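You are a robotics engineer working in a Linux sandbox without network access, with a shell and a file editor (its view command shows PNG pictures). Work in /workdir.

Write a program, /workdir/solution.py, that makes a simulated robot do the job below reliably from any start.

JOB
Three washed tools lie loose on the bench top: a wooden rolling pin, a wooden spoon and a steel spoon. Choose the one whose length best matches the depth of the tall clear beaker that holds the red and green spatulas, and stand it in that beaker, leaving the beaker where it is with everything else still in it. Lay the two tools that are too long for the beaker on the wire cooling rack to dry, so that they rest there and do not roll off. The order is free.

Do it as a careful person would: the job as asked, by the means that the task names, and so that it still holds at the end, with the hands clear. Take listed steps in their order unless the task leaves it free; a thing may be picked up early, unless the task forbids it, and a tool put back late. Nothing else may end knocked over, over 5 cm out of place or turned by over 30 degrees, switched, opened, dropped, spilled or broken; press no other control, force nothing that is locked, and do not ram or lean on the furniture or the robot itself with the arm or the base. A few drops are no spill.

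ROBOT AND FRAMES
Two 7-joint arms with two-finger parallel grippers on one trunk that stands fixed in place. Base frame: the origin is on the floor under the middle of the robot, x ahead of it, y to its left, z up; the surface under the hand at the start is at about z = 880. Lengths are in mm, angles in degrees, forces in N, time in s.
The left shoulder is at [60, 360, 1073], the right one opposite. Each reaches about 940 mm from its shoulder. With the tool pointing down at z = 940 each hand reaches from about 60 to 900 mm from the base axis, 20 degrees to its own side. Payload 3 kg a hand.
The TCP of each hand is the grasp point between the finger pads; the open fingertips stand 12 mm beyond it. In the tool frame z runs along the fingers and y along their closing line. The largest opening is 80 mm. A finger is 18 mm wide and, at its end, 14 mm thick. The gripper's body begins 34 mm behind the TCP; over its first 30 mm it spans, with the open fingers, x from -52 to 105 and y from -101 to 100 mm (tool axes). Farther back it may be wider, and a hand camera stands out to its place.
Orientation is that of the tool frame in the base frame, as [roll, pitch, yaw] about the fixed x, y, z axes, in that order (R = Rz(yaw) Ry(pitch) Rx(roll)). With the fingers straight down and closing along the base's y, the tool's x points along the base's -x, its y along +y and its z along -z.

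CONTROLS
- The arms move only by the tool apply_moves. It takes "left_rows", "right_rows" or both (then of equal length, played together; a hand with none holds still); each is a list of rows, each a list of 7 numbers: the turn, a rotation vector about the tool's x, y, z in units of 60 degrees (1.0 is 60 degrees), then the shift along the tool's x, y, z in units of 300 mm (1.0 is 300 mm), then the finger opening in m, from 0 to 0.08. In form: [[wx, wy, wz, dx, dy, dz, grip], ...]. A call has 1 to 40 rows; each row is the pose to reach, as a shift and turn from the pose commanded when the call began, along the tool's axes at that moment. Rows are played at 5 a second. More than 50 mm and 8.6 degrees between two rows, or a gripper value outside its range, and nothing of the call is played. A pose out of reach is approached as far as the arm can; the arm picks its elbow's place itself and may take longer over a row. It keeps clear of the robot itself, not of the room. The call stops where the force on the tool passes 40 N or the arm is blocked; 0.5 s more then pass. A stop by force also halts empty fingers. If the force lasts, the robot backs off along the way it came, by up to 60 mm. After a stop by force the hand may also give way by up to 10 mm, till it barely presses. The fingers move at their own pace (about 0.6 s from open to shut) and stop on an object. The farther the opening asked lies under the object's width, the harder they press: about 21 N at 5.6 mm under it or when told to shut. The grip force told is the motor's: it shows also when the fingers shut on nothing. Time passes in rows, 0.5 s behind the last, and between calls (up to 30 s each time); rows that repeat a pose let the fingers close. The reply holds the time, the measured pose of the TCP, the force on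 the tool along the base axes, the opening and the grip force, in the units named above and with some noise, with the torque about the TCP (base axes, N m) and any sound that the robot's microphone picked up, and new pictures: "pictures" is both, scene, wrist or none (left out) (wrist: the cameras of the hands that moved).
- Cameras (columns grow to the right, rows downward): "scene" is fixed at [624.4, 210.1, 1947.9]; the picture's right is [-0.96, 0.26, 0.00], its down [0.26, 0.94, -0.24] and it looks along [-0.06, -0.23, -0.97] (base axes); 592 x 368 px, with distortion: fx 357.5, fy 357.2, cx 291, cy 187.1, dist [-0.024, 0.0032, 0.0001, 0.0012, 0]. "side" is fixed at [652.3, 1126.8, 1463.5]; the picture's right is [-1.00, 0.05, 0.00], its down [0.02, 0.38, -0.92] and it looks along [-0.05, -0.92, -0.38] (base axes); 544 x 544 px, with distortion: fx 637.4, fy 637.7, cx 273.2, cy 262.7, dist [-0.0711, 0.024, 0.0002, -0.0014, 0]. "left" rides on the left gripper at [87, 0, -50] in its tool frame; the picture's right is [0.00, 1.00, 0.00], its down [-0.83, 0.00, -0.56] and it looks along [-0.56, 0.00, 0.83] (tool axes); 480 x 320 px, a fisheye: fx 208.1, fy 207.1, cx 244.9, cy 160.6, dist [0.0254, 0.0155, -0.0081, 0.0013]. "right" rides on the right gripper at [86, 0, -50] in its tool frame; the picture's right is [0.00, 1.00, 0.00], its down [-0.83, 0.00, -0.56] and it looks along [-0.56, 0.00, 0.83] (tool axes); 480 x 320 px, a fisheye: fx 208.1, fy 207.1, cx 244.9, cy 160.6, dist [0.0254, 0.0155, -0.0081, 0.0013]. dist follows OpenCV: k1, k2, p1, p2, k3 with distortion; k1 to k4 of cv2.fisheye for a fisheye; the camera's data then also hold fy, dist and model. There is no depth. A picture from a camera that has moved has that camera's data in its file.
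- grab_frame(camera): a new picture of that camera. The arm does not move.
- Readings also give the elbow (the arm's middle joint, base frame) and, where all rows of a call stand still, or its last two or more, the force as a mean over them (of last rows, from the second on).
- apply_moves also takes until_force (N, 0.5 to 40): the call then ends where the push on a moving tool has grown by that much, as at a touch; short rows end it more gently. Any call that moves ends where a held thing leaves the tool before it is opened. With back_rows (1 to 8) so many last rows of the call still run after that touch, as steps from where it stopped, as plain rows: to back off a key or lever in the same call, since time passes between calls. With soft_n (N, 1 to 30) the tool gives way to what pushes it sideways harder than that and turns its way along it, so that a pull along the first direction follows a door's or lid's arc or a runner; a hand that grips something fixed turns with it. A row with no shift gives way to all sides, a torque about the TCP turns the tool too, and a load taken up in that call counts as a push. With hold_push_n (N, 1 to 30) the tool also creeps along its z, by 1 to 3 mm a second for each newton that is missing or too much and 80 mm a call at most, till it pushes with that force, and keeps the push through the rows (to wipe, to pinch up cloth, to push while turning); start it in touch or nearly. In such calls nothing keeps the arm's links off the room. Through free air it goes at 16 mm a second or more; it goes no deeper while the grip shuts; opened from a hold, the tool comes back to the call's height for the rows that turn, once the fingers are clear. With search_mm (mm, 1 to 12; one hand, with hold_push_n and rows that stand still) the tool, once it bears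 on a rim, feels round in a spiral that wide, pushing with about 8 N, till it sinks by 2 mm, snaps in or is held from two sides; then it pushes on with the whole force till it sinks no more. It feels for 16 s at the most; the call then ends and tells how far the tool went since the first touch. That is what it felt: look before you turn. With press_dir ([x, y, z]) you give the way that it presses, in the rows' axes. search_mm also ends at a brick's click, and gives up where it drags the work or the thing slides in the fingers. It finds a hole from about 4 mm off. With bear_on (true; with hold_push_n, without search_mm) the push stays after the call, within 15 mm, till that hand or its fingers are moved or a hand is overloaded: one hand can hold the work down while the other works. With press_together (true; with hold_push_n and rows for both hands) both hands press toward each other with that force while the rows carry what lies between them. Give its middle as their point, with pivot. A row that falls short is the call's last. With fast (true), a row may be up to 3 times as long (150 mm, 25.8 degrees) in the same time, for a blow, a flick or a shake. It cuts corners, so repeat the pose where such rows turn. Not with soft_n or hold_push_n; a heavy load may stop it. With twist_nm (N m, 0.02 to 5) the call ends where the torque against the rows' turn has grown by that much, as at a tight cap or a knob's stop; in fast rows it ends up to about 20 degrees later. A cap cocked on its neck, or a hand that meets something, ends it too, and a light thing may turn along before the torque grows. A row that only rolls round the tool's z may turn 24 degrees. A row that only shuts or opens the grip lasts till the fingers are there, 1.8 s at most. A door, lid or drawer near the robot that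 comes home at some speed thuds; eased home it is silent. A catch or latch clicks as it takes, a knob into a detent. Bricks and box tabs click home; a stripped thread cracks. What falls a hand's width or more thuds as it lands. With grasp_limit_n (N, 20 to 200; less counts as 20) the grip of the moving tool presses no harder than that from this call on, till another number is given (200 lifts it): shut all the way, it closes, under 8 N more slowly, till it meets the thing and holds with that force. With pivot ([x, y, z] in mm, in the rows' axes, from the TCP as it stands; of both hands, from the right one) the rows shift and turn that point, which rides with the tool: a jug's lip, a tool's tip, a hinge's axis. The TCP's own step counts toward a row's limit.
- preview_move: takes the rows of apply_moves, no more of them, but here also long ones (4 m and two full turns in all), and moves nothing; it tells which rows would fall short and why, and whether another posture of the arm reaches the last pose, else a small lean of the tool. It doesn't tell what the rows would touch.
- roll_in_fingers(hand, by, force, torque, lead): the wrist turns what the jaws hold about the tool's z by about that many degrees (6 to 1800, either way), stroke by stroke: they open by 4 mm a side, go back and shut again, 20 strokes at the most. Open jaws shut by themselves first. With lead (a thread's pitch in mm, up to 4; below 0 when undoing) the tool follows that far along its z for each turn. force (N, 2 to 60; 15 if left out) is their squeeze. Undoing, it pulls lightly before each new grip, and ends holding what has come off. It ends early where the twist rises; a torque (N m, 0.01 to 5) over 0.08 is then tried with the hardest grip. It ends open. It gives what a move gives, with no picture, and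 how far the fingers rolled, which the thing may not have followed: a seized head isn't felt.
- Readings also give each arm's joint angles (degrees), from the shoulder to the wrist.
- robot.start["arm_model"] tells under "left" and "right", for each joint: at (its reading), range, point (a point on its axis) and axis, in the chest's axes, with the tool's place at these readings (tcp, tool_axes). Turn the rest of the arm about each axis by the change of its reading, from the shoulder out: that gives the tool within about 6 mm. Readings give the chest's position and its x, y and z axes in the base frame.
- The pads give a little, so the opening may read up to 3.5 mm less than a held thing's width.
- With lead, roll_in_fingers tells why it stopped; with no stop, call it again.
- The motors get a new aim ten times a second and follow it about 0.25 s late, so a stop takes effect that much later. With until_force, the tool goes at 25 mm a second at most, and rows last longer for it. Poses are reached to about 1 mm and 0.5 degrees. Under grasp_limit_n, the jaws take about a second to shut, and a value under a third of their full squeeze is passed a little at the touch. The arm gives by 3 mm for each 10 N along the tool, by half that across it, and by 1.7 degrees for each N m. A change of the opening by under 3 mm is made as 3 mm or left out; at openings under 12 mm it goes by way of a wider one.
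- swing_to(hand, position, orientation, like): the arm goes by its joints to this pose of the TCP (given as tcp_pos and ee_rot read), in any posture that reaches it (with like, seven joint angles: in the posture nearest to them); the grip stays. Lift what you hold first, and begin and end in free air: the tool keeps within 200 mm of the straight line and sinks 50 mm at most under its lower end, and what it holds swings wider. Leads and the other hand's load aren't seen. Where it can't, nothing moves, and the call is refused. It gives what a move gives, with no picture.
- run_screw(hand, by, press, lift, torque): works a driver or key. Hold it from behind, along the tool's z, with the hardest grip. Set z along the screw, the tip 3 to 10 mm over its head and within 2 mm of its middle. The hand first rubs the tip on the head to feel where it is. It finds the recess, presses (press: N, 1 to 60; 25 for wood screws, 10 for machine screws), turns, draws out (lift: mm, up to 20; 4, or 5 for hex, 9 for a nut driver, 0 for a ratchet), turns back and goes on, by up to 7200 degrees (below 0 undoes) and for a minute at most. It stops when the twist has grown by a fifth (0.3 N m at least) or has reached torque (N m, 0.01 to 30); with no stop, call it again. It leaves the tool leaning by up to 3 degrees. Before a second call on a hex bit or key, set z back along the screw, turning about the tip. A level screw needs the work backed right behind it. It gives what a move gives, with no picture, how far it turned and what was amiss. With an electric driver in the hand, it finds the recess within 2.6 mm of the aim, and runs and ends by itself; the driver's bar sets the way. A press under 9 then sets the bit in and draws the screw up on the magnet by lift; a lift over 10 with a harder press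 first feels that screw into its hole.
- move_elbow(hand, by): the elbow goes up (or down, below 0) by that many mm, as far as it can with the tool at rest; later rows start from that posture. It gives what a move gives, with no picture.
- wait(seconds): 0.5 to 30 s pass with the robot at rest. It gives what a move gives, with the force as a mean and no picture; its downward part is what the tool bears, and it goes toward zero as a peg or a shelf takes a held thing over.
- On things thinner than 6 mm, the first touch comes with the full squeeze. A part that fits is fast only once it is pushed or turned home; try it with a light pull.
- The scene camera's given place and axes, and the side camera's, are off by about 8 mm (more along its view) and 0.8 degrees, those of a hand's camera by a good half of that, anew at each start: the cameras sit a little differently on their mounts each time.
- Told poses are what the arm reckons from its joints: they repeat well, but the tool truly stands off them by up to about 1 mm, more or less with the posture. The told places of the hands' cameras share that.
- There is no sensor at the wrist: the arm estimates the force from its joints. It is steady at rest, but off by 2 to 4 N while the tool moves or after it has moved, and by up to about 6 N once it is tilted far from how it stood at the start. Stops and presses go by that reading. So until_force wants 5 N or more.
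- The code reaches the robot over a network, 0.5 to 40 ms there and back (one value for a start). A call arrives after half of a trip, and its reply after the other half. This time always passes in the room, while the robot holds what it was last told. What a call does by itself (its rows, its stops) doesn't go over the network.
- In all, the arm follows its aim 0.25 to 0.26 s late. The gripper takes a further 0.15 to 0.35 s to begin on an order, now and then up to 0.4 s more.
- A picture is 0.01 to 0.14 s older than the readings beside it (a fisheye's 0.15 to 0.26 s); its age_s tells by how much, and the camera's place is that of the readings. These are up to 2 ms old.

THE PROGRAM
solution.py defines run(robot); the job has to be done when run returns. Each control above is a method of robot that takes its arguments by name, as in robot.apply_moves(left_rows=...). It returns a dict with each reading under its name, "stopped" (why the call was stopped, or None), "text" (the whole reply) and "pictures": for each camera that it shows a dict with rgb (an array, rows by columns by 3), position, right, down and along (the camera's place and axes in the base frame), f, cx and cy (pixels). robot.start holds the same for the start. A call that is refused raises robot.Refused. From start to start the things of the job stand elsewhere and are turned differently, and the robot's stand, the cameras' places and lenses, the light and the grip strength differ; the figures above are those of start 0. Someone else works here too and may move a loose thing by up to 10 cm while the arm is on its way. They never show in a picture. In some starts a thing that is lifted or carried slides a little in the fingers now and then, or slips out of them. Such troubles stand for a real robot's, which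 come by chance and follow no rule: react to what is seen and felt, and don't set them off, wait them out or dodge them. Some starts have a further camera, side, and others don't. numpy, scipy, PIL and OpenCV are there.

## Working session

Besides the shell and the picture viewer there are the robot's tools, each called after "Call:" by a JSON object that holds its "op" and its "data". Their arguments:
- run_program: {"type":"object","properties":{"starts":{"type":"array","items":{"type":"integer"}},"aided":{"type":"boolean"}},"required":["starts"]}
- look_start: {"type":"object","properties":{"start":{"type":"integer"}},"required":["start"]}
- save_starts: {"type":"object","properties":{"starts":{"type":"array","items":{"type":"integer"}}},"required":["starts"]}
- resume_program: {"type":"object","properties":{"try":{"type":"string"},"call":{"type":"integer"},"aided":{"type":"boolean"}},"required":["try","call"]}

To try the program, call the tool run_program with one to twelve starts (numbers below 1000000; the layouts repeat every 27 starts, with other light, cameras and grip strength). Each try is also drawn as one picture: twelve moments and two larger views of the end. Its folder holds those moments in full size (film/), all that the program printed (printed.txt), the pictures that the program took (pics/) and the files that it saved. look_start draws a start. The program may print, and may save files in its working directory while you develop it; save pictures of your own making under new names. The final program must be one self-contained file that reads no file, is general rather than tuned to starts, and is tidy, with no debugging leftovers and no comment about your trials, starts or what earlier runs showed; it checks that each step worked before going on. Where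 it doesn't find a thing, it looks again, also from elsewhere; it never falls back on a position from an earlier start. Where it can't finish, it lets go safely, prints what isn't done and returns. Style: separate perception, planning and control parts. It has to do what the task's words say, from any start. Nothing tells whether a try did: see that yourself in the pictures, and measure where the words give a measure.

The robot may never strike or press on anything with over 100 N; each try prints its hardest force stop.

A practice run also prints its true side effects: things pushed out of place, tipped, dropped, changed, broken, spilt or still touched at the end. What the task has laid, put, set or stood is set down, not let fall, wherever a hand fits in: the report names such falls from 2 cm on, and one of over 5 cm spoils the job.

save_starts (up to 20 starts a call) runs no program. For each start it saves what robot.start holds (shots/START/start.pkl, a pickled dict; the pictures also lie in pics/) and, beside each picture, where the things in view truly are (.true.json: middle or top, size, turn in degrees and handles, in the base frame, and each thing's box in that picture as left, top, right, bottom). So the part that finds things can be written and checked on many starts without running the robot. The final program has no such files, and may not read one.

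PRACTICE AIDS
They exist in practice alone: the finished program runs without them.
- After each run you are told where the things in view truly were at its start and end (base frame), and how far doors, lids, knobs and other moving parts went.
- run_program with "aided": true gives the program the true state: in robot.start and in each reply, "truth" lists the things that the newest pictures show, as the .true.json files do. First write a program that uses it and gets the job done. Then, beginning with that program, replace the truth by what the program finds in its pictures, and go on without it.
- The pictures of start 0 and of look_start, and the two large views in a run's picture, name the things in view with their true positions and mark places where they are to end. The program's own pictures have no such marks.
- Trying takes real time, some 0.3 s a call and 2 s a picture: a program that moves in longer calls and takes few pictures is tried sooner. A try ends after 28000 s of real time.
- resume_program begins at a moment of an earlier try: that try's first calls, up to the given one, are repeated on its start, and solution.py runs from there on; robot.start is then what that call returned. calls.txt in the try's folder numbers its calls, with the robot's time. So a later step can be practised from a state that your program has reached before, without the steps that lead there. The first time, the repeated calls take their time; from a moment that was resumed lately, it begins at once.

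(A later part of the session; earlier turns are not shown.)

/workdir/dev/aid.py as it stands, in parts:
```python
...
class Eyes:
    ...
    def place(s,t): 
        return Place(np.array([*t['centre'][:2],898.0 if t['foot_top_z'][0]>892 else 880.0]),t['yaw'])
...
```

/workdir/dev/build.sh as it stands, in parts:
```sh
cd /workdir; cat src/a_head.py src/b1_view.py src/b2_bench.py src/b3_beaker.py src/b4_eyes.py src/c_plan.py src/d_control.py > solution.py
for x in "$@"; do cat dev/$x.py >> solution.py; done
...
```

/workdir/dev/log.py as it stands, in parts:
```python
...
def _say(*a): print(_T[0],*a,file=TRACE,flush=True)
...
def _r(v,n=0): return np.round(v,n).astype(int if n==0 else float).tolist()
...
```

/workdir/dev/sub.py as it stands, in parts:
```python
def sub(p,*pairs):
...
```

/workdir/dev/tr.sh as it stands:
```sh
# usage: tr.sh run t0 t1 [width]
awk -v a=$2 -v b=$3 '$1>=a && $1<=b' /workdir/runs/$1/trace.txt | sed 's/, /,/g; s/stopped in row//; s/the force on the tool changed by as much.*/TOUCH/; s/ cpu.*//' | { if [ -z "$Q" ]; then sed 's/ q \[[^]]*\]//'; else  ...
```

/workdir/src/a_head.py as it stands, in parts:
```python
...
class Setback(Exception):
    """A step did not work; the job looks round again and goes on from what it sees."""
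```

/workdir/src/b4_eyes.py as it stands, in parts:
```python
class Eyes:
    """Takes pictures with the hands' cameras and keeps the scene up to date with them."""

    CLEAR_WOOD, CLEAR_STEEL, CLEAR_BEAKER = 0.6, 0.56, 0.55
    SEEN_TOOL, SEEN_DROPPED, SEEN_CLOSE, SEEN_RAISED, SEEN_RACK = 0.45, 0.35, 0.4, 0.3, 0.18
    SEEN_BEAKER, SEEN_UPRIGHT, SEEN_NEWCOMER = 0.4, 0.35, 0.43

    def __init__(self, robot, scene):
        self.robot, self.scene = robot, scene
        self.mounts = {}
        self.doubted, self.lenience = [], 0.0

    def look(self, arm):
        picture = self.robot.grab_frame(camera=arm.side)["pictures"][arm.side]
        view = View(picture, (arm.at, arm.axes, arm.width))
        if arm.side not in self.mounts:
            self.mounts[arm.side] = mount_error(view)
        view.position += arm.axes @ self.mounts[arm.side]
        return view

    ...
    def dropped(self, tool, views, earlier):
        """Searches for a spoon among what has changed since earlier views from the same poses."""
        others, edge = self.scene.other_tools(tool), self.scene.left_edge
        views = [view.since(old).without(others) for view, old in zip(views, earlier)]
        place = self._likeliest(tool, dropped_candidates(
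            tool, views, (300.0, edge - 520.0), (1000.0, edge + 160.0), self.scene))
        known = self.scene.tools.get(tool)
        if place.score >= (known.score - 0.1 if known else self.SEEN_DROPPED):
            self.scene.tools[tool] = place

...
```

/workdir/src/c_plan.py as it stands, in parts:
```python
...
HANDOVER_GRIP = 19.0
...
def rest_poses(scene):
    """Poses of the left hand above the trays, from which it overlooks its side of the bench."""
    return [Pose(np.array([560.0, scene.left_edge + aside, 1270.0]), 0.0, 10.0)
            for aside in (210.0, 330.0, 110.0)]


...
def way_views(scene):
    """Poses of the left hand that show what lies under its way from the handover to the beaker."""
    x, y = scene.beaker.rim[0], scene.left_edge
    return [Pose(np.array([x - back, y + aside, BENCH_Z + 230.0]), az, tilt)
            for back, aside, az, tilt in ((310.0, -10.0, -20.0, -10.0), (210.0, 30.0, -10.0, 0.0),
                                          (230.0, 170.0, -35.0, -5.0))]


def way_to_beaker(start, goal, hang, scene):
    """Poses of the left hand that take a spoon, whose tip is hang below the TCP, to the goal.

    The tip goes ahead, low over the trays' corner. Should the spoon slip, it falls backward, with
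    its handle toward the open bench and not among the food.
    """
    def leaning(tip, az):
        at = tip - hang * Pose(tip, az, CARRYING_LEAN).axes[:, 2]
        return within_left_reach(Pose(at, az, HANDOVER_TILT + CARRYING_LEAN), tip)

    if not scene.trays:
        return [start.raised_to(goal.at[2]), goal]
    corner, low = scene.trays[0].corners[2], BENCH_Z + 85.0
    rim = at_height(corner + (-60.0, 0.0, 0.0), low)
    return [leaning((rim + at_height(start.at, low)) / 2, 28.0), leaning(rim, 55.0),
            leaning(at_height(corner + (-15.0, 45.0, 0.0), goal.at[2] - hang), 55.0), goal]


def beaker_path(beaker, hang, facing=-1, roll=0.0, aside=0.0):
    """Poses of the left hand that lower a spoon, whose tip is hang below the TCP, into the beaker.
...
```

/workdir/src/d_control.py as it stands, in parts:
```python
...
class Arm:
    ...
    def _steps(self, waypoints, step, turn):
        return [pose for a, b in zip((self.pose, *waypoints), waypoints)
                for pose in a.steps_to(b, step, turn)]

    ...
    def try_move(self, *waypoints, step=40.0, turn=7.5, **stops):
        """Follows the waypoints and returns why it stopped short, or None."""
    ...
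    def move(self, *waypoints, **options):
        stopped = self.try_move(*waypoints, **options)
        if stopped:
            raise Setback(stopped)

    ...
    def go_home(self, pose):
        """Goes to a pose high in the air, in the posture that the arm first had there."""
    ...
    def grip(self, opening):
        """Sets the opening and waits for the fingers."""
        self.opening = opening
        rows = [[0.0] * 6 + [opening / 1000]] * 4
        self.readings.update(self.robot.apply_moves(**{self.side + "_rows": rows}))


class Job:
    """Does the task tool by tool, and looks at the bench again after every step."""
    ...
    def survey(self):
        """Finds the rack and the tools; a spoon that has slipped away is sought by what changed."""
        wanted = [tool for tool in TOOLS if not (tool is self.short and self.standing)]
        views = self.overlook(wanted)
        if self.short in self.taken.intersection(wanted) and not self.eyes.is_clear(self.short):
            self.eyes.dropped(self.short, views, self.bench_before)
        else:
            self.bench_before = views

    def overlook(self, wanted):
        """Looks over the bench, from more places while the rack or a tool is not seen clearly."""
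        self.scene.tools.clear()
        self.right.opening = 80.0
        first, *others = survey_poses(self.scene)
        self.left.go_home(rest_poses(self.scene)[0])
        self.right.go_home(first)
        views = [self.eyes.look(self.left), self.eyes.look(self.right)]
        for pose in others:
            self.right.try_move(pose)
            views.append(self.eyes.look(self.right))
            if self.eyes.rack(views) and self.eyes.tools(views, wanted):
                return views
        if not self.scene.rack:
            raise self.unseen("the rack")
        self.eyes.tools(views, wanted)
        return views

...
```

```bash
cd /workdir && python3 - <<'E'
import sys; sys.path.insert(0,'dev')
from sub import sub
sub('src/d_control.py',
("""        views = self.overlook(wanted)
        if self.short in""","""        views = self.look_along_way() if self.short in wanted else []
        views += self.overlook(wanted)
        if self.short in"""),
("""    def overlook(self, wanted):""","""    def look_along_way(self):
        \"\"\"Takes close pictures of where a spoon would land if it slipped from the left hand.\"\"\"
        arm, views = self.left, []
        arm.opening = 80.0
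        arm.go_home(rest_poses(self.scene)[0])
        for pose in way_views(self.scene):
            arm.try_move(pose)
            views.append(self.eyes.look(arm))
        return views

    def overlook(self, wanted):"""))
sub('src/b4_eyes.py',
("0.45, 0.35, 0.4, 0.3, 0.18","0.45, 0.3, 0.4, 0.3, 0.18"),
("(1000.0, edge + 160.0)","(1000.0, edge + 260.0)"),
("if place.score >= (known.score - 0.1 if known else self.SEEN_DROPPED):","if place.score >= max(known.score - 0.15 if known else 0.0, self.SEEN_DROPPED):"))
sub('src/c_plan.py',("BENCH_Z + 85.0","BENCH_Z + 92.0"))
E
cat > dev/drop.py <<'E'


import os, random
DROPS=[random.Random(os.urandom(8)).uniform(0.4,0.8)]
_lb=Job.lower_into_beaker
def _lower(s,tool):
    if not DROPS: return _lb(s,tool)
    a=s.left; hang=tool.length-HANDOVER_GRIP; above=beaker_path(s.scene.beaker,hang)[0]
    way=way_to_beaker(a.pose,above,hang,s.scene); steps=a._steps(way,20.0,5.0)
    s.maybe_standing=True; share=DROPS.pop(0)
    a.move(*steps[:max(1,int(len(steps)*share))],step=21.0,turn=5.1); a.grip(20.0); a.grip(44.0)
    _say('DROP',_r(a.at)); raise Setback('test drop %.2f at %s'%(share,_r(a.at)))
Job.lower_into_beaker=_lower
Job.PATIENCE=4
_wt=Job.waiting
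Job.waiting=lambda s:[] if s.standing else [s.short] if not DROPS else _wt(s)
E
sh dev/build.sh log drop; awk 'length>100' src/*.py
```

```text
(no output)
```

Call:
{"op": "run_program", "data": {"starts": [1,0,2,3,20,5,23,114], "aided": true}}

```text
start 1: the program ran to its end; ended at 690 s after 289 calls; force stops 0; side effects: none; picture: runs/031_start1/film.png
truly, at the start (base frame, mm): spoon middle [340.0, -125.0, 889.0], turned 91.0 degrees; beaker top [890.0, 203.0, 884.0], turned -90.0 degrees; rolling pin middle [415.0, -410.0, 908.0], turned 6.0 degrees; rack top [790.0, -220.0, 898.0], turned -90.0 degrees; wooden spoon middle [388.0, -288.0, 888.0], turned 177.0 degrees; raw croissant middle [476.0, 114.0, 907.0]; raw croissant middle [686.0, 98.0, 908.0]; raw croissant middle [573.0, 221.0, 908.0]; raw croissant middle [410.0, 245.0, 909.0]; large baking tray middle [486.0, 239.0, 893.0], turned 1.0 degrees; stiff baking liner middle [486.0, 239.0, 882.0], turned 1.0 degrees; raw croissant middle [503.0, 360.0, 907.0]
truly, at the end (base frame, mm): spoon middle [694.0, 50.0, 891.0], turned 2.0 degrees; beaker top [890.0, 203.0, 884.0], turned -90.0 degrees; rolling pin middle [415.0, -410.0, 908.0], turned 6.0 degrees; rack top [790.0, -220.0, 898.0], turned -90.0 degrees; wooden spoon middle [388.0, -288.0, 888.0], turned 177.0 degrees; raw croissant middle [573.0, 221.0, 908.0]; raw croissant middle [503.0, 360.0, 907.0]; raw croissant middle [476.0, 114.0, 907.0]; large baking tray middle [487.0, 239.0, 893.0], turned 1.0 degrees; raw croissant middle [410.0, 245.0, 909.0]; stiff baking liner middle [487.0, 239.0, 882.0], turned 1.0 degrees; raw croissant middle [664.0, 364.0, 911.0]; raw croissant middle [686.0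, 98.0, 908.0]; spatula middle [866.0, 235.0, 1008.0], turned -60.0 degrees
Setback: the steel spoon is not where it seemed to be
Setback: test drop 0.66 at [758, 14, 1198]
Setback: no grasp on the steel spoon is in reach
Setback: no grasp on the steel spoon is in reach
Setback: the steel spoon does not keep still
Setback: a tool is nowhere in view
Not done: the steel spoon is not known to be in its place.
time 690.2

start 0: the program ran to its end; ended at 498 s after 233 calls; force stops 0; side effects: none; picture: runs/031_start0/film.png
truly, at the start (base frame, mm): spoon middle [450.0, -45.0, 889.0], turned -90.0 degrees; beaker top [890.0, 253.0, 884.0], turned -90.0 degrees; rolling pin middle [492.0, -436.0, 908.0], turned -9.0 degrees; rack top [739.0, -159.0, 898.0], turned -20.0 degrees; wooden spoon middle [343.0, -118.0, 888.0], turned -98.0 degrees; raw croissant middle [686.0, 148.0, 908.0]; raw croissant middle [573.0, 271.0, 908.0]; raw croissant middle [476.0, 164.0, 907.0]; large baking tray middle [486.0, 289.0, 893.0], turned 1.0 degrees; stiff baking liner middle [486.0, 289.0, 882.0], turned 1.0 degrees; spatula middle [866.0, 285.0, 1008.0], turned -60.0 degrees; raw croissant middle [410.0, 295.0, 909.0]; raw croissant middle [664.0, 414.0, 911.0]; spatula middle [911.0, 220.0, 1008.0], turned 122.0 degrees; raw croissant middle [503.0, 410.0, 907.0]; tool beaker middle [890.0, 253.0, 966.0], turned -90.0 degrees
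truly, at the end (base frame, mm): spoon middle [869.0, 233.0, 977.0], turned 39.0 degrees; beaker top [890.0, 253.0, 884.0], turned -90.0 degrees; rolling pin middle [492.0, -436.0, 908.0], turned -9.0 degrees; rack top [739.0, -159.0, 898.0], turned -20.0 degrees; wooden spoon middle [343.0, -118.0, 888.0], turned -98.0 degrees; cooling rack middle [739.0, -159.0, 889.0], turned -20.0 degrees; raw croissant middle [573.0, 271.0, 908.0]; raw croissant middle [476.0, 164.0, 907.0]; raw croissant middle [503.0, 410.0, 907.0]; large baking tray middle [486.0, 289.0, 893.0], turned 1.0 degrees; raw croissant middle [410.0, 295.0, 909.0]; stiff baking liner middle [486.0, 289.0, 882.0], turned 1.0 degrees; raw croissant middle [664.0, 414.0, 911.0]; raw croissant middle [686.0, 148.0, 908.0]; spatula middle [866.0, 285.0, 1008.0], turned -60.0 degrees
Setback: test drop 0.47 at [720, 21, 1134]
Setback: 238.6 follow the held thing left the tool
time 497.9

start 2: the program ran to its end; ended at 627 s after 376 calls; force stops 0; side effects: none; picture: runs/031_start2/film.png
truly, at the start (base frame, mm): spoon middle [395.0, -13.0, 889.0], turned 14.0 degrees; beaker top [890.0, 303.0, 884.0], turned -90.0 degrees; rolling pin middle [455.0, -303.0, 908.0], turned -90.0 degrees; rack top [759.0, -143.0, 898.0], turned 107.0 degrees; wooden spoon middle [284.0, -257.0, 888.0], turned -129.0 degrees; raw croissant middle [476.0, 214.0, 907.0]; cooling rack middle [759.0, -143.0, 889.0], turned 107.0 degrees; raw croissant middle [686.0, 198.0, 908.0]; raw croissant middle [573.0, 321.0, 908.0]; mouldy bun middle [924.0, -451.0, 898.0]; raw croissant middle [410.0, 344.0, 909.0]; large baking tray middle [487.0, 339.0, 893.0], turned 1.0 degrees; stiff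 baking liner middle [487.0, 339.0, 882.0], turned 1.0 degrees
truly, at the end (base frame, mm): spoon middle [861.0, 280.0, 978.0], turned 18.0 degrees; beaker top [891.0, 304.0, 884.0], turned -90.0 degrees; rolling pin middle [455.0, -303.0, 908.0], turned -90.0 degrees; rack top [761.0, -159.0, 898.0], turned 108.0 degrees; wooden spoon middle [284.0, -257.0, 888.0], turned -129.0 degrees; cooling rack middle [761.0, -159.0, 889.0], turned 108.0 degrees; raw croissant middle [573.0, 321.0, 908.0]; raw croissant middle [476.0, 214.0, 907.0]; raw croissant middle [503.0, 460.0, 907.0]; large baking tray middle [487.0, 339.0, 893.0], turned 1.0 degrees; raw croissant middle [410.0, 344.0, 909.0]; stiff baking liner middle [487.0, 339.0, 882.0], turned 1.0 degrees; raw croissant middle [665.0, 464.0, 911.0]; raw croissant middle [686.0, 198.0, 908.0]; spatula middle [865.0, 334.0, 1008.0], turned -54.0 degrees
Setback: the steel spoon is not where it seemed to be
Setback: test drop 0.41 at [678, 36, 1136]
Setback: 366.4 hand_over the held thing left the tool
Setback: the left hand did not get hold of the handle
time 626.6

start 3: the program ran to its end; ended at 1029 s after 594 calls; force stops 0; side effects: none; picture: runs/031_start3/film.png
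truly, at the start (base frame, mm): spoon middle [450.0, 55.0, 889.0], turned -90.0 degrees; beaker top [890.0, 353.0, 884.0], turned -90.0 degrees; rolling pin middle [455.0, -253.0, 908.0], turned -90.0 degrees; rack top [754.0, -123.0, 898.0], turned -73.0 degrees; wooden spoon middle [400.0, -12.0, 888.0], turned -90.0 degrees; raw croissant middle [686.0, 248.0, 908.0]; raw croissant middle [476.0, 264.0, 907.0]; raw croissant middle [573.0, 371.0, 908.0]; large baking tray middle [486.0, 389.0, 893.0], turned 1.0 degrees; stiff baking liner middle [486.0, 389.0, 882.0], turned 1.0 degrees; spatula middle [866.0, 385.0, 1008.0], turned -60.0 degrees; raw croissant middle [410.0, 395.0, 909.0]; spatula middle [911.0, 320.0, 1008.0], turned 122.0 degrees; tool beaker middle [890.0, 353.0, 966.0], turned -90.0 degrees; bowl scraper middle [891.0, 352.0, 938.0], turned 32.0 degrees; raw croissant middle [664.0, 514.0, 911.0]
truly, at the end (base frame, mm): spoon middle [879.0, 338.0, 979.0], turned 58.0 degrees; beaker top [890.0, 353.0, 884.0], turned -90.0 degrees; rolling pin middle [455.0, -253.0, 908.0], turned -90.0 degrees; rack top [754.0, -123.0, 898.0], turned -73.0 degrees; wooden spoon middle [400.0, -12.0, 888.0], turned -90.0 degrees; cooling rack middle [754.0, -123.0, 889.0], turned -73.0 degrees; raw croissant middle [573.0, 371.0, 908.0]; raw croissant middle [476.0, 264.0, 907.0]; raw croissant middle [503.0, 510.0, 907.0]; large baking tray middle [486.0, 389.0, 893.0], turned 1.0 degrees; raw croissant middle [410.0, 395.0, 909.0]; stiff baking liner middle [486.0, 389.0, 882.0], turned 1.0 degrees; raw croissant middle [664.0, 514.0, 911.0]; raw croissant middle [686.0, 248.0, 908.0]; spatula middle [866.0, 385.0, 1008.0], turned -60.0 degrees
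truly, parts that move: oven temperature dial turns from 0 (shut) to 260 (open) degrees: 0 at the start, 0 to 0 on the way, 0 at the end
Setback: 60.9 hand_over the held thing left the tool
Setback: test drop 0.48 at [708, 110, 1135]
Setback: 674.5 follow the held thing left the tool
Setback: 680.3 set_down the held thing left the tool
Setback: the fingers did not shut on the steel spoon
time 1029.0

start 20: the program ran to its end; ended at 615 s after 258 calls; force stops 0; side effects: none; picture: runs/031_start20/film.png
truly, at the start (base frame, mm): spoon middle [450.0, 155.0, 889.0], turned -90.0 degrees; beaker top [890.0, 453.0, 884.0], turned -90.0 degrees; rolling pin middle [595.0, -242.0, 908.0], turned -178.0 degrees; rack top [723.0, -20.0, 898.0], turned 176.0 degrees; wooden spoon middle [291.0, -41.0, 888.0], turned -124.0 degrees; raw croissant middle [476.0, 364.0, 907.0]; raw croissant middle [686.0, 348.0, 908.0]; cooling rack middle [723.0, -20.0, 889.0], turned 176.0 degrees; raw croissant middle [573.0, 471.0, 908.0]; large baking tray middle [487.0, 489.0, 893.0], turned 1.0 degrees; stiff baking liner middle [487.0, 489.0, 882.0], turned 1.0 degrees; raw croissant middle [410.0, 494.0, 909.0]; spatula middle [866.0, 485.0, 1008.0], turned -60.0 degrees; mouldy bun middle [924.0, -301.0, 898.0]; spatula middle [911.0, 420.0, 1008.0], turned 122.0 degrees; raw croissant middle [503.0, 610.0, 907.0]
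truly, at the end (base frame, mm): spoon middle [811.0, 242.0, 890.0], turned 16.0 degrees; beaker top [890.0, 453.0, 884.0], turned -90.0 degrees; rolling pin middle [595.0, -242.0, 908.0], turned -178.0 degrees; rack top [723.0, -20.0, 898.0], turned 176.0 degrees; wooden spoon middle [291.0, -41.0, 888.0], turned -124.0 degrees; spatula middle [911.0, 420.0, 1008.0], turned 122.0 degrees; tool beaker middle [890.0, 453.0, 966.0], turned -90.0 degrees; bowl scraper middle [891.0, 452.0, 938.0], turned 32.0 degrees; spatula middle [866.0, 485.0, 1008.0], turned -60.0 degrees; raw croissant middle [686.0, 348.0, 908.0]; cooling rack middle [723.0, -20.0, 889.0], turned 176.0 degrees; raw croissant middle [573.0, 471.0, 908.0]; raw croissant middle [476.0, 364.0, 907.0]; raw croissant middle [665.0, 614.0, 911.0]
Setback: test drop 0.76 at [794, 292, 1245]
Setback: no grasp on the steel spoon is in reach
Setback: the fingers did not shut on the steel spoon
Setback: 344.6 withdraw_left the left hand fell short
Setback: the fingers did not shut on the steel spoon
Setback: the fingers did not shut on the steel spoon
Setback: 614.1 withdraw_left the left hand fell short
Not done: the steel spoon is not known to be in its place.
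time 615.0

start 5: the program ran to its end; ended at 486 s after 277 calls; force stops 0; side effects: none; picture: runs/031_start5/film.png
truly, at the start (base frame, mm): spoon middle [359.0, -226.0, 889.0], turned 6.0 degrees; beaker top [940.0, 253.0, 884.0], turned -90.0 degrees; rolling pin middle [577.0, -501.0, 908.0], turned -2.0 degrees; rack top [875.0, -223.0, 898.0], turned 98.0 degrees; wooden spoon middle [605.0, -233.0, 888.0], turned -91.0 degrees; raw croissant middle [526.0, 164.0, 907.0]; raw croissant middle [623.0, 271.0, 908.0]; raw croissant middle [736.0, 148.0, 908.0]; raw croissant middle [460.0, 295.0, 909.0]; large baking tray middle [536.0, 289.0, 893.0], turned 1.0 degrees; stiff baking liner middle [536.0, 289.0, 882.0], turned 1.0 degrees; raw croissant middle [553.0, 410.0, 907.0]; raw croissant middle [714.0, 414.0, 911.0]; oven temperature dial middle [339.0, -755.0, 884.0], turned to 0.0 degrees (shut 0.0, open 260.0); spatula middle [916.0, 285.0, 1008.0], turned -60.0 degrees
truly, at the end (base frame, mm): spoon middle [917.0, 232.0, 977.0], turned 38.0 degrees; beaker top [940.0, 253.0, 884.0], turned -90.0 degrees; rolling pin middle [577.0, -501.0, 908.0], turned -2.0 degrees; rack top [875.0, -223.0, 898.0], turned 98.0 degrees; wooden spoon middle [605.0, -233.0, 888.0], turned -90.0 degrees; raw croissant middle [623.0, 271.0, 908.0]; raw croissant middle [460.0, 295.0, 909.0]; raw croissant middle [526.0, 164.0, 907.0]; large baking tray middle [536.0, 289.0, 893.0], turned 1.0 degrees; raw croissant middle [553.0, 410.0, 907.0]; cooling rack middle [875.0, -223.0, 889.0], turned 98.0 degrees; stiff baking liner middle [536.0, 289.0, 882.0], turned 1.0 degrees; raw croissant middle [714.0, 414.0, 911.0]; raw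 croissant middle [736.0, 148.0, 908.0]
truly, parts that move: oven temperature dial turns from 0 (shut) to 260 (open) degrees: 0 at the start, 0 to 0 on the way, 0 at the end
Setback: test drop 0.50 at [746, 4, 1136]
Setback: 342.7 lower_into_beaker the held thing left the tool
time 486.3

start 23: the program ran to its end; ended at 594 s after 248 calls; force stops 0; side effects: none; picture: runs/031_start23/film.png
truly, at the start (base frame, mm): spoon middle [500.0, 5.0, 889.0], turned -90.0 degrees; beaker top [940.0, 303.0, 884.0], turned -90.0 degrees; rolling pin middle [312.0, -296.0, 908.0], turned -88.0 degrees; rack top [794.0, -115.0, 898.0], turned 155.0 degrees; wooden spoon middle [450.0, -63.0, 888.0], turned -90.0 degrees; raw croissant middle [526.0, 214.0, 907.0]; raw croissant middle [736.0, 198.0, 908.0]; raw croissant middle [623.0, 321.0, 908.0]; large baking tray middle [537.0, 339.0, 893.0], turned 1.0 degrees; raw croissant middle [460.0, 344.0, 909.0]; stiff baking liner middle [537.0, 339.0, 882.0], turned 1.0 degrees; cooling rack middle [794.0, -115.0, 889.0], turned 155.0 degrees; raw croissant middle [553.0, 460.0, 907.0]; spatula middle [916.0, 335.0, 1008.0], turned -60.0 degrees
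truly, at the end (base frame, mm): spoon middle [917.0, 284.0, 977.0], turned 37.0 degrees; beaker top [940.0, 303.0, 884.0], turned -90.0 degrees; rolling pin middle [312.0, -296.0, 908.0], turned -88.0 degrees; rack top [793.0, -116.0, 898.0], turned 155.0 degrees; wooden spoon middle [450.0, -63.0, 888.0], turned -90.0 degrees; cooling rack middle [793.0, -116.0, 889.0], turned 155.0 degrees; raw croissant middle [623.0, 321.0, 908.0]; raw croissant middle [460.0, 344.0, 909.0]; raw croissant middle [526.0, 214.0, 907.0]; large baking tray middle [537.0, 339.0, 893.0], turned 1.0 degrees; raw croissant middle [553.0, 460.0, 907.0]; stiff baking liner middle [537.0, 339.0, 882.0], turned 1.0 degrees; raw croissant middle [715.0, 464.0, 911.0]; raw croissant middle [736.0, 198.0, 908.0]
Setback: test drop 0.53 at [769, 74, 1136]
Setback: 247.3 follow the held thing left the tool
time 594.0

start 114: the program ran to its end; ended at 859 s after 451 calls; force stops 0; side effects: none; picture: runs/031_start114/film.png
truly, at the start (base frame, mm): spoon middle [562.0, -113.0, 889.0], turned -112.0 degrees; beaker top [890.0, 253.0, 884.0], turned -90.0 degrees; rolling pin middle [436.0, -392.0, 908.0], turned -18.0 degrees; rack top [790.0, -170.0, 898.0], turned -90.0 degrees; wooden spoon middle [297.0, -113.0, 888.0], turned -117.0 degrees; raw croissant middle [476.0, 164.0, 907.0]; raw croissant middle [573.0, 271.0, 908.0]; raw croissant middle [410.0, 295.0, 909.0]; raw croissant middle [686.0, 148.0, 908.0]; large baking tray middle [486.0, 289.0, 893.0], turned 1.0 degrees; stiff baking liner middle [486.0, 289.0, 882.0], turned 1.0 degrees; raw croissant middle [503.0, 410.0, 907.0]
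truly, at the end (base frame, mm): spoon middle [868.0, 232.0, 977.0], turned 36.0 degrees; beaker top [890.0, 253.0, 884.0], turned -90.0 degrees; rolling pin middle [436.0, -392.0, 908.0], turned -18.0 degrees; rack top [790.0, -170.0, 898.0], turned -90.0 degrees; wooden spoon middle [297.0, -113.0, 888.0], turned -117.0 degrees; cooling rack middle [790.0, -170.0, 889.0], turned -90.0 degrees; raw croissant middle [573.0, 271.0, 908.0]; raw croissant middle [476.0, 164.0, 907.0]; raw croissant middle [503.0, 410.0, 907.0]; large baking tray middle [487.0, 289.0, 893.0], turned 1.0 degrees; raw croissant middle [410.0, 295.0, 909.0]; stiff baking liner middle [487.0, 289.0, 882.0], turned 1.0 degrees; raw croissant middle [664.0, 414.0, 911.0]; raw croissant middle [686.0, 148.0, 908.0]; spatula middle [866.0, 285.0, 1008.0], turned -59.0 degrees
Setback: the steel spoon is not where it seemed to be
Setback: test drop 0.70 at [771, 64, 1214]
Setback: 302.8 follow the held thing left the tool
Setback: the steel spoon does not keep still
Setback: 438.8 withdraw_left the left hand fell short
Setback: 672.6 hand_over the held thing left the tool
Setback: 730.2 hand_over the held thing left the tool
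time 858.9
```

```bash
cd /workdir; grep -n DROP runs/031_start1/trace.txt; sh dev/tr.sh 031_start1 95 700 150 | grep -v ' L ' | grep -v 'M go_home\|M look_along\|M overlook\|E rack' | awk '$2=="X"{x++; if(x>3) next} $2!="X"{x=0} {print}' | head -90
```

```text
147:231.8 DROP [758, 14, 1198]
95.6 M inspect r [265,-128,1013] 75 -12 0 e [0,-1,0] F [1,0,0] w 35.2 
95.6 E track ste moved 4.6 [267,-136,880] yaw 76 p 0 s 0.52 err [-6.2,0.2,-2.7]
97.6 M aim r [270,-123,936] 76 -10 0 e [0,1,0] F [0,0,-2] w 35.2 
97.6 E track ste moved 2.7 [267,-135,880] yaw 79 p 0 s 0.51 err [-4.8,-0.2,-0.4]
98.7 M pick r [269,-125,928] 79 -10 0 e [1,-1,0] F [1,0,-1] w 35.2 
100.6 M pick r [268,-129,901] 79 -10 0 e [-1,0,0] F [0,2,1] w 35.2 
102.1 M pick r [268,-130,895] 79 -10 0 e [0,0,0] F [1,0,1] w 35.2 
103.8 G r 0.0 w 6.2
105.2 M follow r [268,-130,900] 79 -10 0 e [1,0,0] F [1,0,0] w 6.2 
107.0 M follow r [298,-136,900] 79 -10 0 e [0,0,0] F [0,0,-2] w 6.2 
108.8 M follow r [298,-136,925] 79 -10 0 e [-1,0,0] F [0,1,-2] w 6.2 
111.9 M follow r [356,-147,925] 79 -10 0 e [0,0,-1] F [0,0,0] w 6.2 
113.6 M follow r [356,-147,900] 79 -10 0 e [0,0,1] F [1,0,0] w 6.2 
117.9 M follow r [444,-164,900] 79 -10 0 e [0,0,-1] F [0,1,-2] w 6.2 
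119.5 M follow r [444,-164,922] 79 -10 0 e [0,0,0] F [0,1,-2] w 6.2 
126.2 M follow r [591,-193,922] 79 -10 0 e [0,-1,0] F [0,0,0] w 6.2 
127.1 M follow r [591,-193,927] 79 -10 0 e [0,1,0] F [1,0,-1] w 6.2 
129.0 M follow r [620,-198,927] 79 -10 0 e [0,0,0] F [0,0,-1] w 6.2 
130.4 M follow r [605,-192,927] 89 -10 0 e [0,0,0] F [0,0,-1] w 6.2 
132.2 M follow r [605,-192,900] 89 -10 0 e [0,0,0] F [0,0,0] w 6.2 
138.5 M follow r [474,-138,900] 173 -10 0 e [0,-1,0] F [0,1,0] w 6.2 
139.4 M set_down r [474,-138,900] 173 -10 0 e [0,0,0] F [0,1,-1] w 6.2 
141.0 M set_down r [474,-138,881] 173 -10 0 e [0,1,15] F [0,0,1] w 6.2  5 (right hand): TOUCH
141.9 M set_down r [474,-137,896] 173 -10 0 e [0,0,0] F [0,1,0] w 6.2 
143.6 G r 21.4 w 21.4
145.9 M withdraw_right r [462,-135,965] 173 -10 0 e [0,0,0] F [1,0,0] w 21.4 
147.2 M withdraw_right r [462,-135,1080] 173 -10 0 e [0,0,0] F [1,0,-1] w 21.4 
153.3 M withdraw_right r [450,-358,1220] 0 -10 0 e [-1,0,0] F [0,1,-1] w 21.4 
162.2 S l [560,231,1270] [17,-14,-1,107,-3,77,16] w 80.0
165.9 S r [335,-269,1260] [-1,-45,11,129,9,100,8] w 80.0
168.6 E tools True rol [408,-408,880] yaw 6 p 0 s 0.76 err [-6.9,2.7,0.1] | woo [384,-287,880] yaw 178 p 0 s 0.74 err [4.2,-1.2,0.7] | ste [466,-142,8
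186.6 M inspect r [460,-142,1014] -2 -12 0 e [0,0,0] F [0,0,0] w 35.6 
186.6 E track ste moved 1.1 [471,-142,880] yaw 177 p 0 s 0.76 err [3.5,-0.5,1.1]
188.3 M aim r [465,-142,936] -3 0 0 e [0,0,0] F [0,1,0] w 35.6 
188.3 E track ste moved 0.4 [472,-142,880] yaw 177 p 0 s 0.65 err [2.4,-0.7,0.8]
189.4 M pick r [465,-142,928] -3 0 0 e [1,-1,0] F [0,0,0] w 35.6 
191.4 M pick r [465,-142,900] -3 0 0 e [0,0,0] F [0,-1,0] w 35.6 
192.9 M pick r [465,-142,894] -3 0 0 e [0,0,0] F [0,0,0] w 35.6 
194.8 G r 0.0 w 5.5
196.9 M stand_in_beaker l [771,126,1217] 33 42 0 e [-1,1,-1] F [1,-1,-3] w 80.0 
196.9 E beaker_in_place True [888.2,202.1,1052.5] r 54.1 az 32.9 s 0.58 err [-1.8,-0.9]
199.0 M withdraw_left l [737,104,1272] 33 42 0 e [0,0,1] F [0,0,-4] w 80.0 
201.3 M withdraw_left l [560,232,1270] 0 10 0 e [0,-1,-1] F [0,-1,-2] w 80.0 
203.2 M hand_over r [465,-142,970] -3 0 0 e [1,0,1] F [0,0,0] w 5.5 
206.6 M hand_over r [520,-218,1060] 90 0 0 e [0,0,-1] F [0,0,-1] w 5.5 
209.3 S r [520,-219,1080] [-4,2,-5,137,83,96,-140] w 5.5
210.2 M hand_over r [520,-218,1080] 90 90 0 e [0,0,0] F [0,-1,0] w 5.5 
213.5 M hand_over l [418,-209,1271] 0 52 0 e [0,0,1] F [-1,0,-3] w 43.9 
214.8 M hand_over l [477,-209,1195] 0 52 0 e [0,-1,0] F [2,0,-2] w 43.9 
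214.8 E upright top [0.0,8.8,107.1] tip [0.0,7.1,-81.9] facing -1 s 0.65
216.9 M hand_over l [520,-209,1168] 0 52 0 e [0,1,1] F [-1,-2,-2] w 43.9 
218.6 G l 0.0 w 2.3
220.3 G r 30.0 w 29.7
221.8 M hand_over r [520,-258,1080] 90 90 0 e [0,0,0] F [0,-1,1] w 29.7 
223.1 M hand_over r [520,-328,1140] 90 90 0 e [0,0,0] F [1,0,1] w 29.7 
228.4 M _lower l [759,14,1197] 51 68 0 e [-1,0,0] F [0,-2,-4] w 2.3 
230.1 G l 20.0 w 20.2
231.8 G l 44.0 w 44.4
231.8 DROP [758,14,1198]
233.9 M withdraw_left l [723,-29,1230] 51 68 0 e [0,0,0] F [-2,-1,-2] w 44.4 
237.2 M withdraw_left l [560,232,1270] 0 10 0 e [-1,-1,1] F [0,-3,-1] w 80.0 
241.5 M withdraw_right r [450,-358,1220] 0 -10 0 e [0,0,1] F [0,-1,-1] w 29.7 
243.7 M look_into_beaker l [771,126,1217] 33 42 0 e [0,1,0] F [0,-1,-2] w 80.0 
245.2 M look_into_beaker l [787,129,1103] 36 55 0 e [0,0,0] F [0,-2,-4] w 80.0 
245.2 E newcomer False 0.06
246.9 M look_into_beaker l [770,179,1098] 11 57 0 e [0,0,0] F [0,-2,-3] w 80.0 
246.9 E newcomer False 0.05
248.6 M look_into_beaker l [771,126,1217] 33 42 0 e [-1,0,0] F [0,0,-3] w 80.0 
251.9 S l [560,231,1270] [19,-14,-3,107,-4,77,16] w 80.0
262.6 S r [335,-269,1260] [-1,-45,11,129,9,100,8] w 80.0
265.3 E tools False rol [408,-408,880] yaw 6 p 0 s 0.76 err [-7.1,2.7,0.2] | woo [383,-287,880] yaw 178 p 0 s 0.74 err [4.8,-1.2,0.7]
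280.6 E tools False rol [408,-408,880] yaw 6 p 0 s 0.76 err [-7.1,2.7,0.2] | woo [383,-287,880] yaw 178 p 0 s 0.74 err [4.8,-1.2,0.7]
288.6 E tools False rol [408,-408,880] yaw 6 p 0 s 0.76 err [-7.1,2.7,0.2] | woo [383,-287,880] yaw 178 p 0 s 0.74 err [4.8,-1.2,0.7]
299.2 E tools False rol [408,-408,880] yaw 6 p 0 s 0.76 err [-7.1,2.7,0.2] | woo [383,-287,880] yaw 178 p 0 s 0.74 err [4.8,-1.2,0.7]
311.8 E tools False rol [408,-408,880] yaw 6 p 0 s 0.76 err [-7.1,2.7,0.2] | woo [383,-287,880] yaw 178 p 0 s 0.74 err [4.8,-1.2,0.7]
325.1 E tools False rol [408,-408,880] yaw 6 p 0 s 0.76 err [-7.1,2.7,0.2] | woo [383,-287,880] yaw 178 p 0 s 0.74 err [4.8,-1.2,0.7]
325.1 E tools False rol [408,-408,880] yaw 6 p 0 s 0.76 err [-7.1,2.7,0.2] | woo [383,-287,880] yaw 178 p 0 s 0.74 err [4.8,-1.2,0.7]
325.1 E dropped [670,56,896] yaw 0 p 10 s 0.41 err [-23.8,7.0,-1.7] T [[694.0,50.0,891.0],2.0,0]
357.8 M withdraw_right r [450,-358,1220] 0 -10 0 e [-1,0,0] F [0,-1,0] w 80.0 
366.7 S l [560,231,1270] [19,-13,-4,107,-4,77,16] w 80.0
370.9 E tools False rol [407,-408,880] yaw 6 p 0 s 0.76 err [-8.2,3.0,-0.1] | woo [382,-287,880] yaw 177 p 0 s 0.75 err [6.0,-1.1,0.5]
387.4 E tools False rol [407,-408,880] yaw 6 p 0 s 0.76 err [-8.2,3.0,-0.1] | woo [382,-287,880] yaw 177 p 0 s 0.75 err [6.0,-1.1,0.5]
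396.5 E tools False rol [407,-408,880] yaw 6 p 0 s 0.76 err [-8.2,3.0,-0.1] | woo [382,-287,880] yaw 177 p 0 s 0.75 err [6.0,-1.1,0.5]
407.4 E tools False rol [407,-408,880] yaw 6 p 0 s 0.76 err [-8.2,3.0,-0.1] | woo [382,-287,880] yaw 177 p 0 s 0.75 err [6.0,-1.1,0.5]
418.4 E tools False rol [407,-408,880] yaw 6 p 0 s 0.76 err [-8.2,3.0,-0.1] | woo [382,-287,880] yaw 177 p 0 s 0.75 err [6.0,-1.1,0.5]
431.6 E tools False rol [407,-408,880] yaw 6 p 0 s 0.76 err [-8.2,3.0,-0.1] | woo [382,-287,880] yaw 177 p 0 s 0.75 err [6.0,-1.1,0.5]
431.6 E tools False rol [407,-408,880] yaw 6 p 0 s 0.76 err [-8.2,3.0,-0.1] | woo [382,-287,880] yaw 177 p 0 s 0.75 err [6.0,-1.1,0.5]
431.6 E dropped [670,56,896] yaw 360 p 10 s 0.32 err [-23.5,7.0,-1.9] T [[694.0,50.0,891.0],2.0,0]
463.2 M withdraw_right r [450,-358,1220] 0 -10 0 e [0,0,1] F [0,0,0] w 80.0 
473.8 S r [335,-268,1260] [-1,-45,11,129,9,100,8] w 80.0
```

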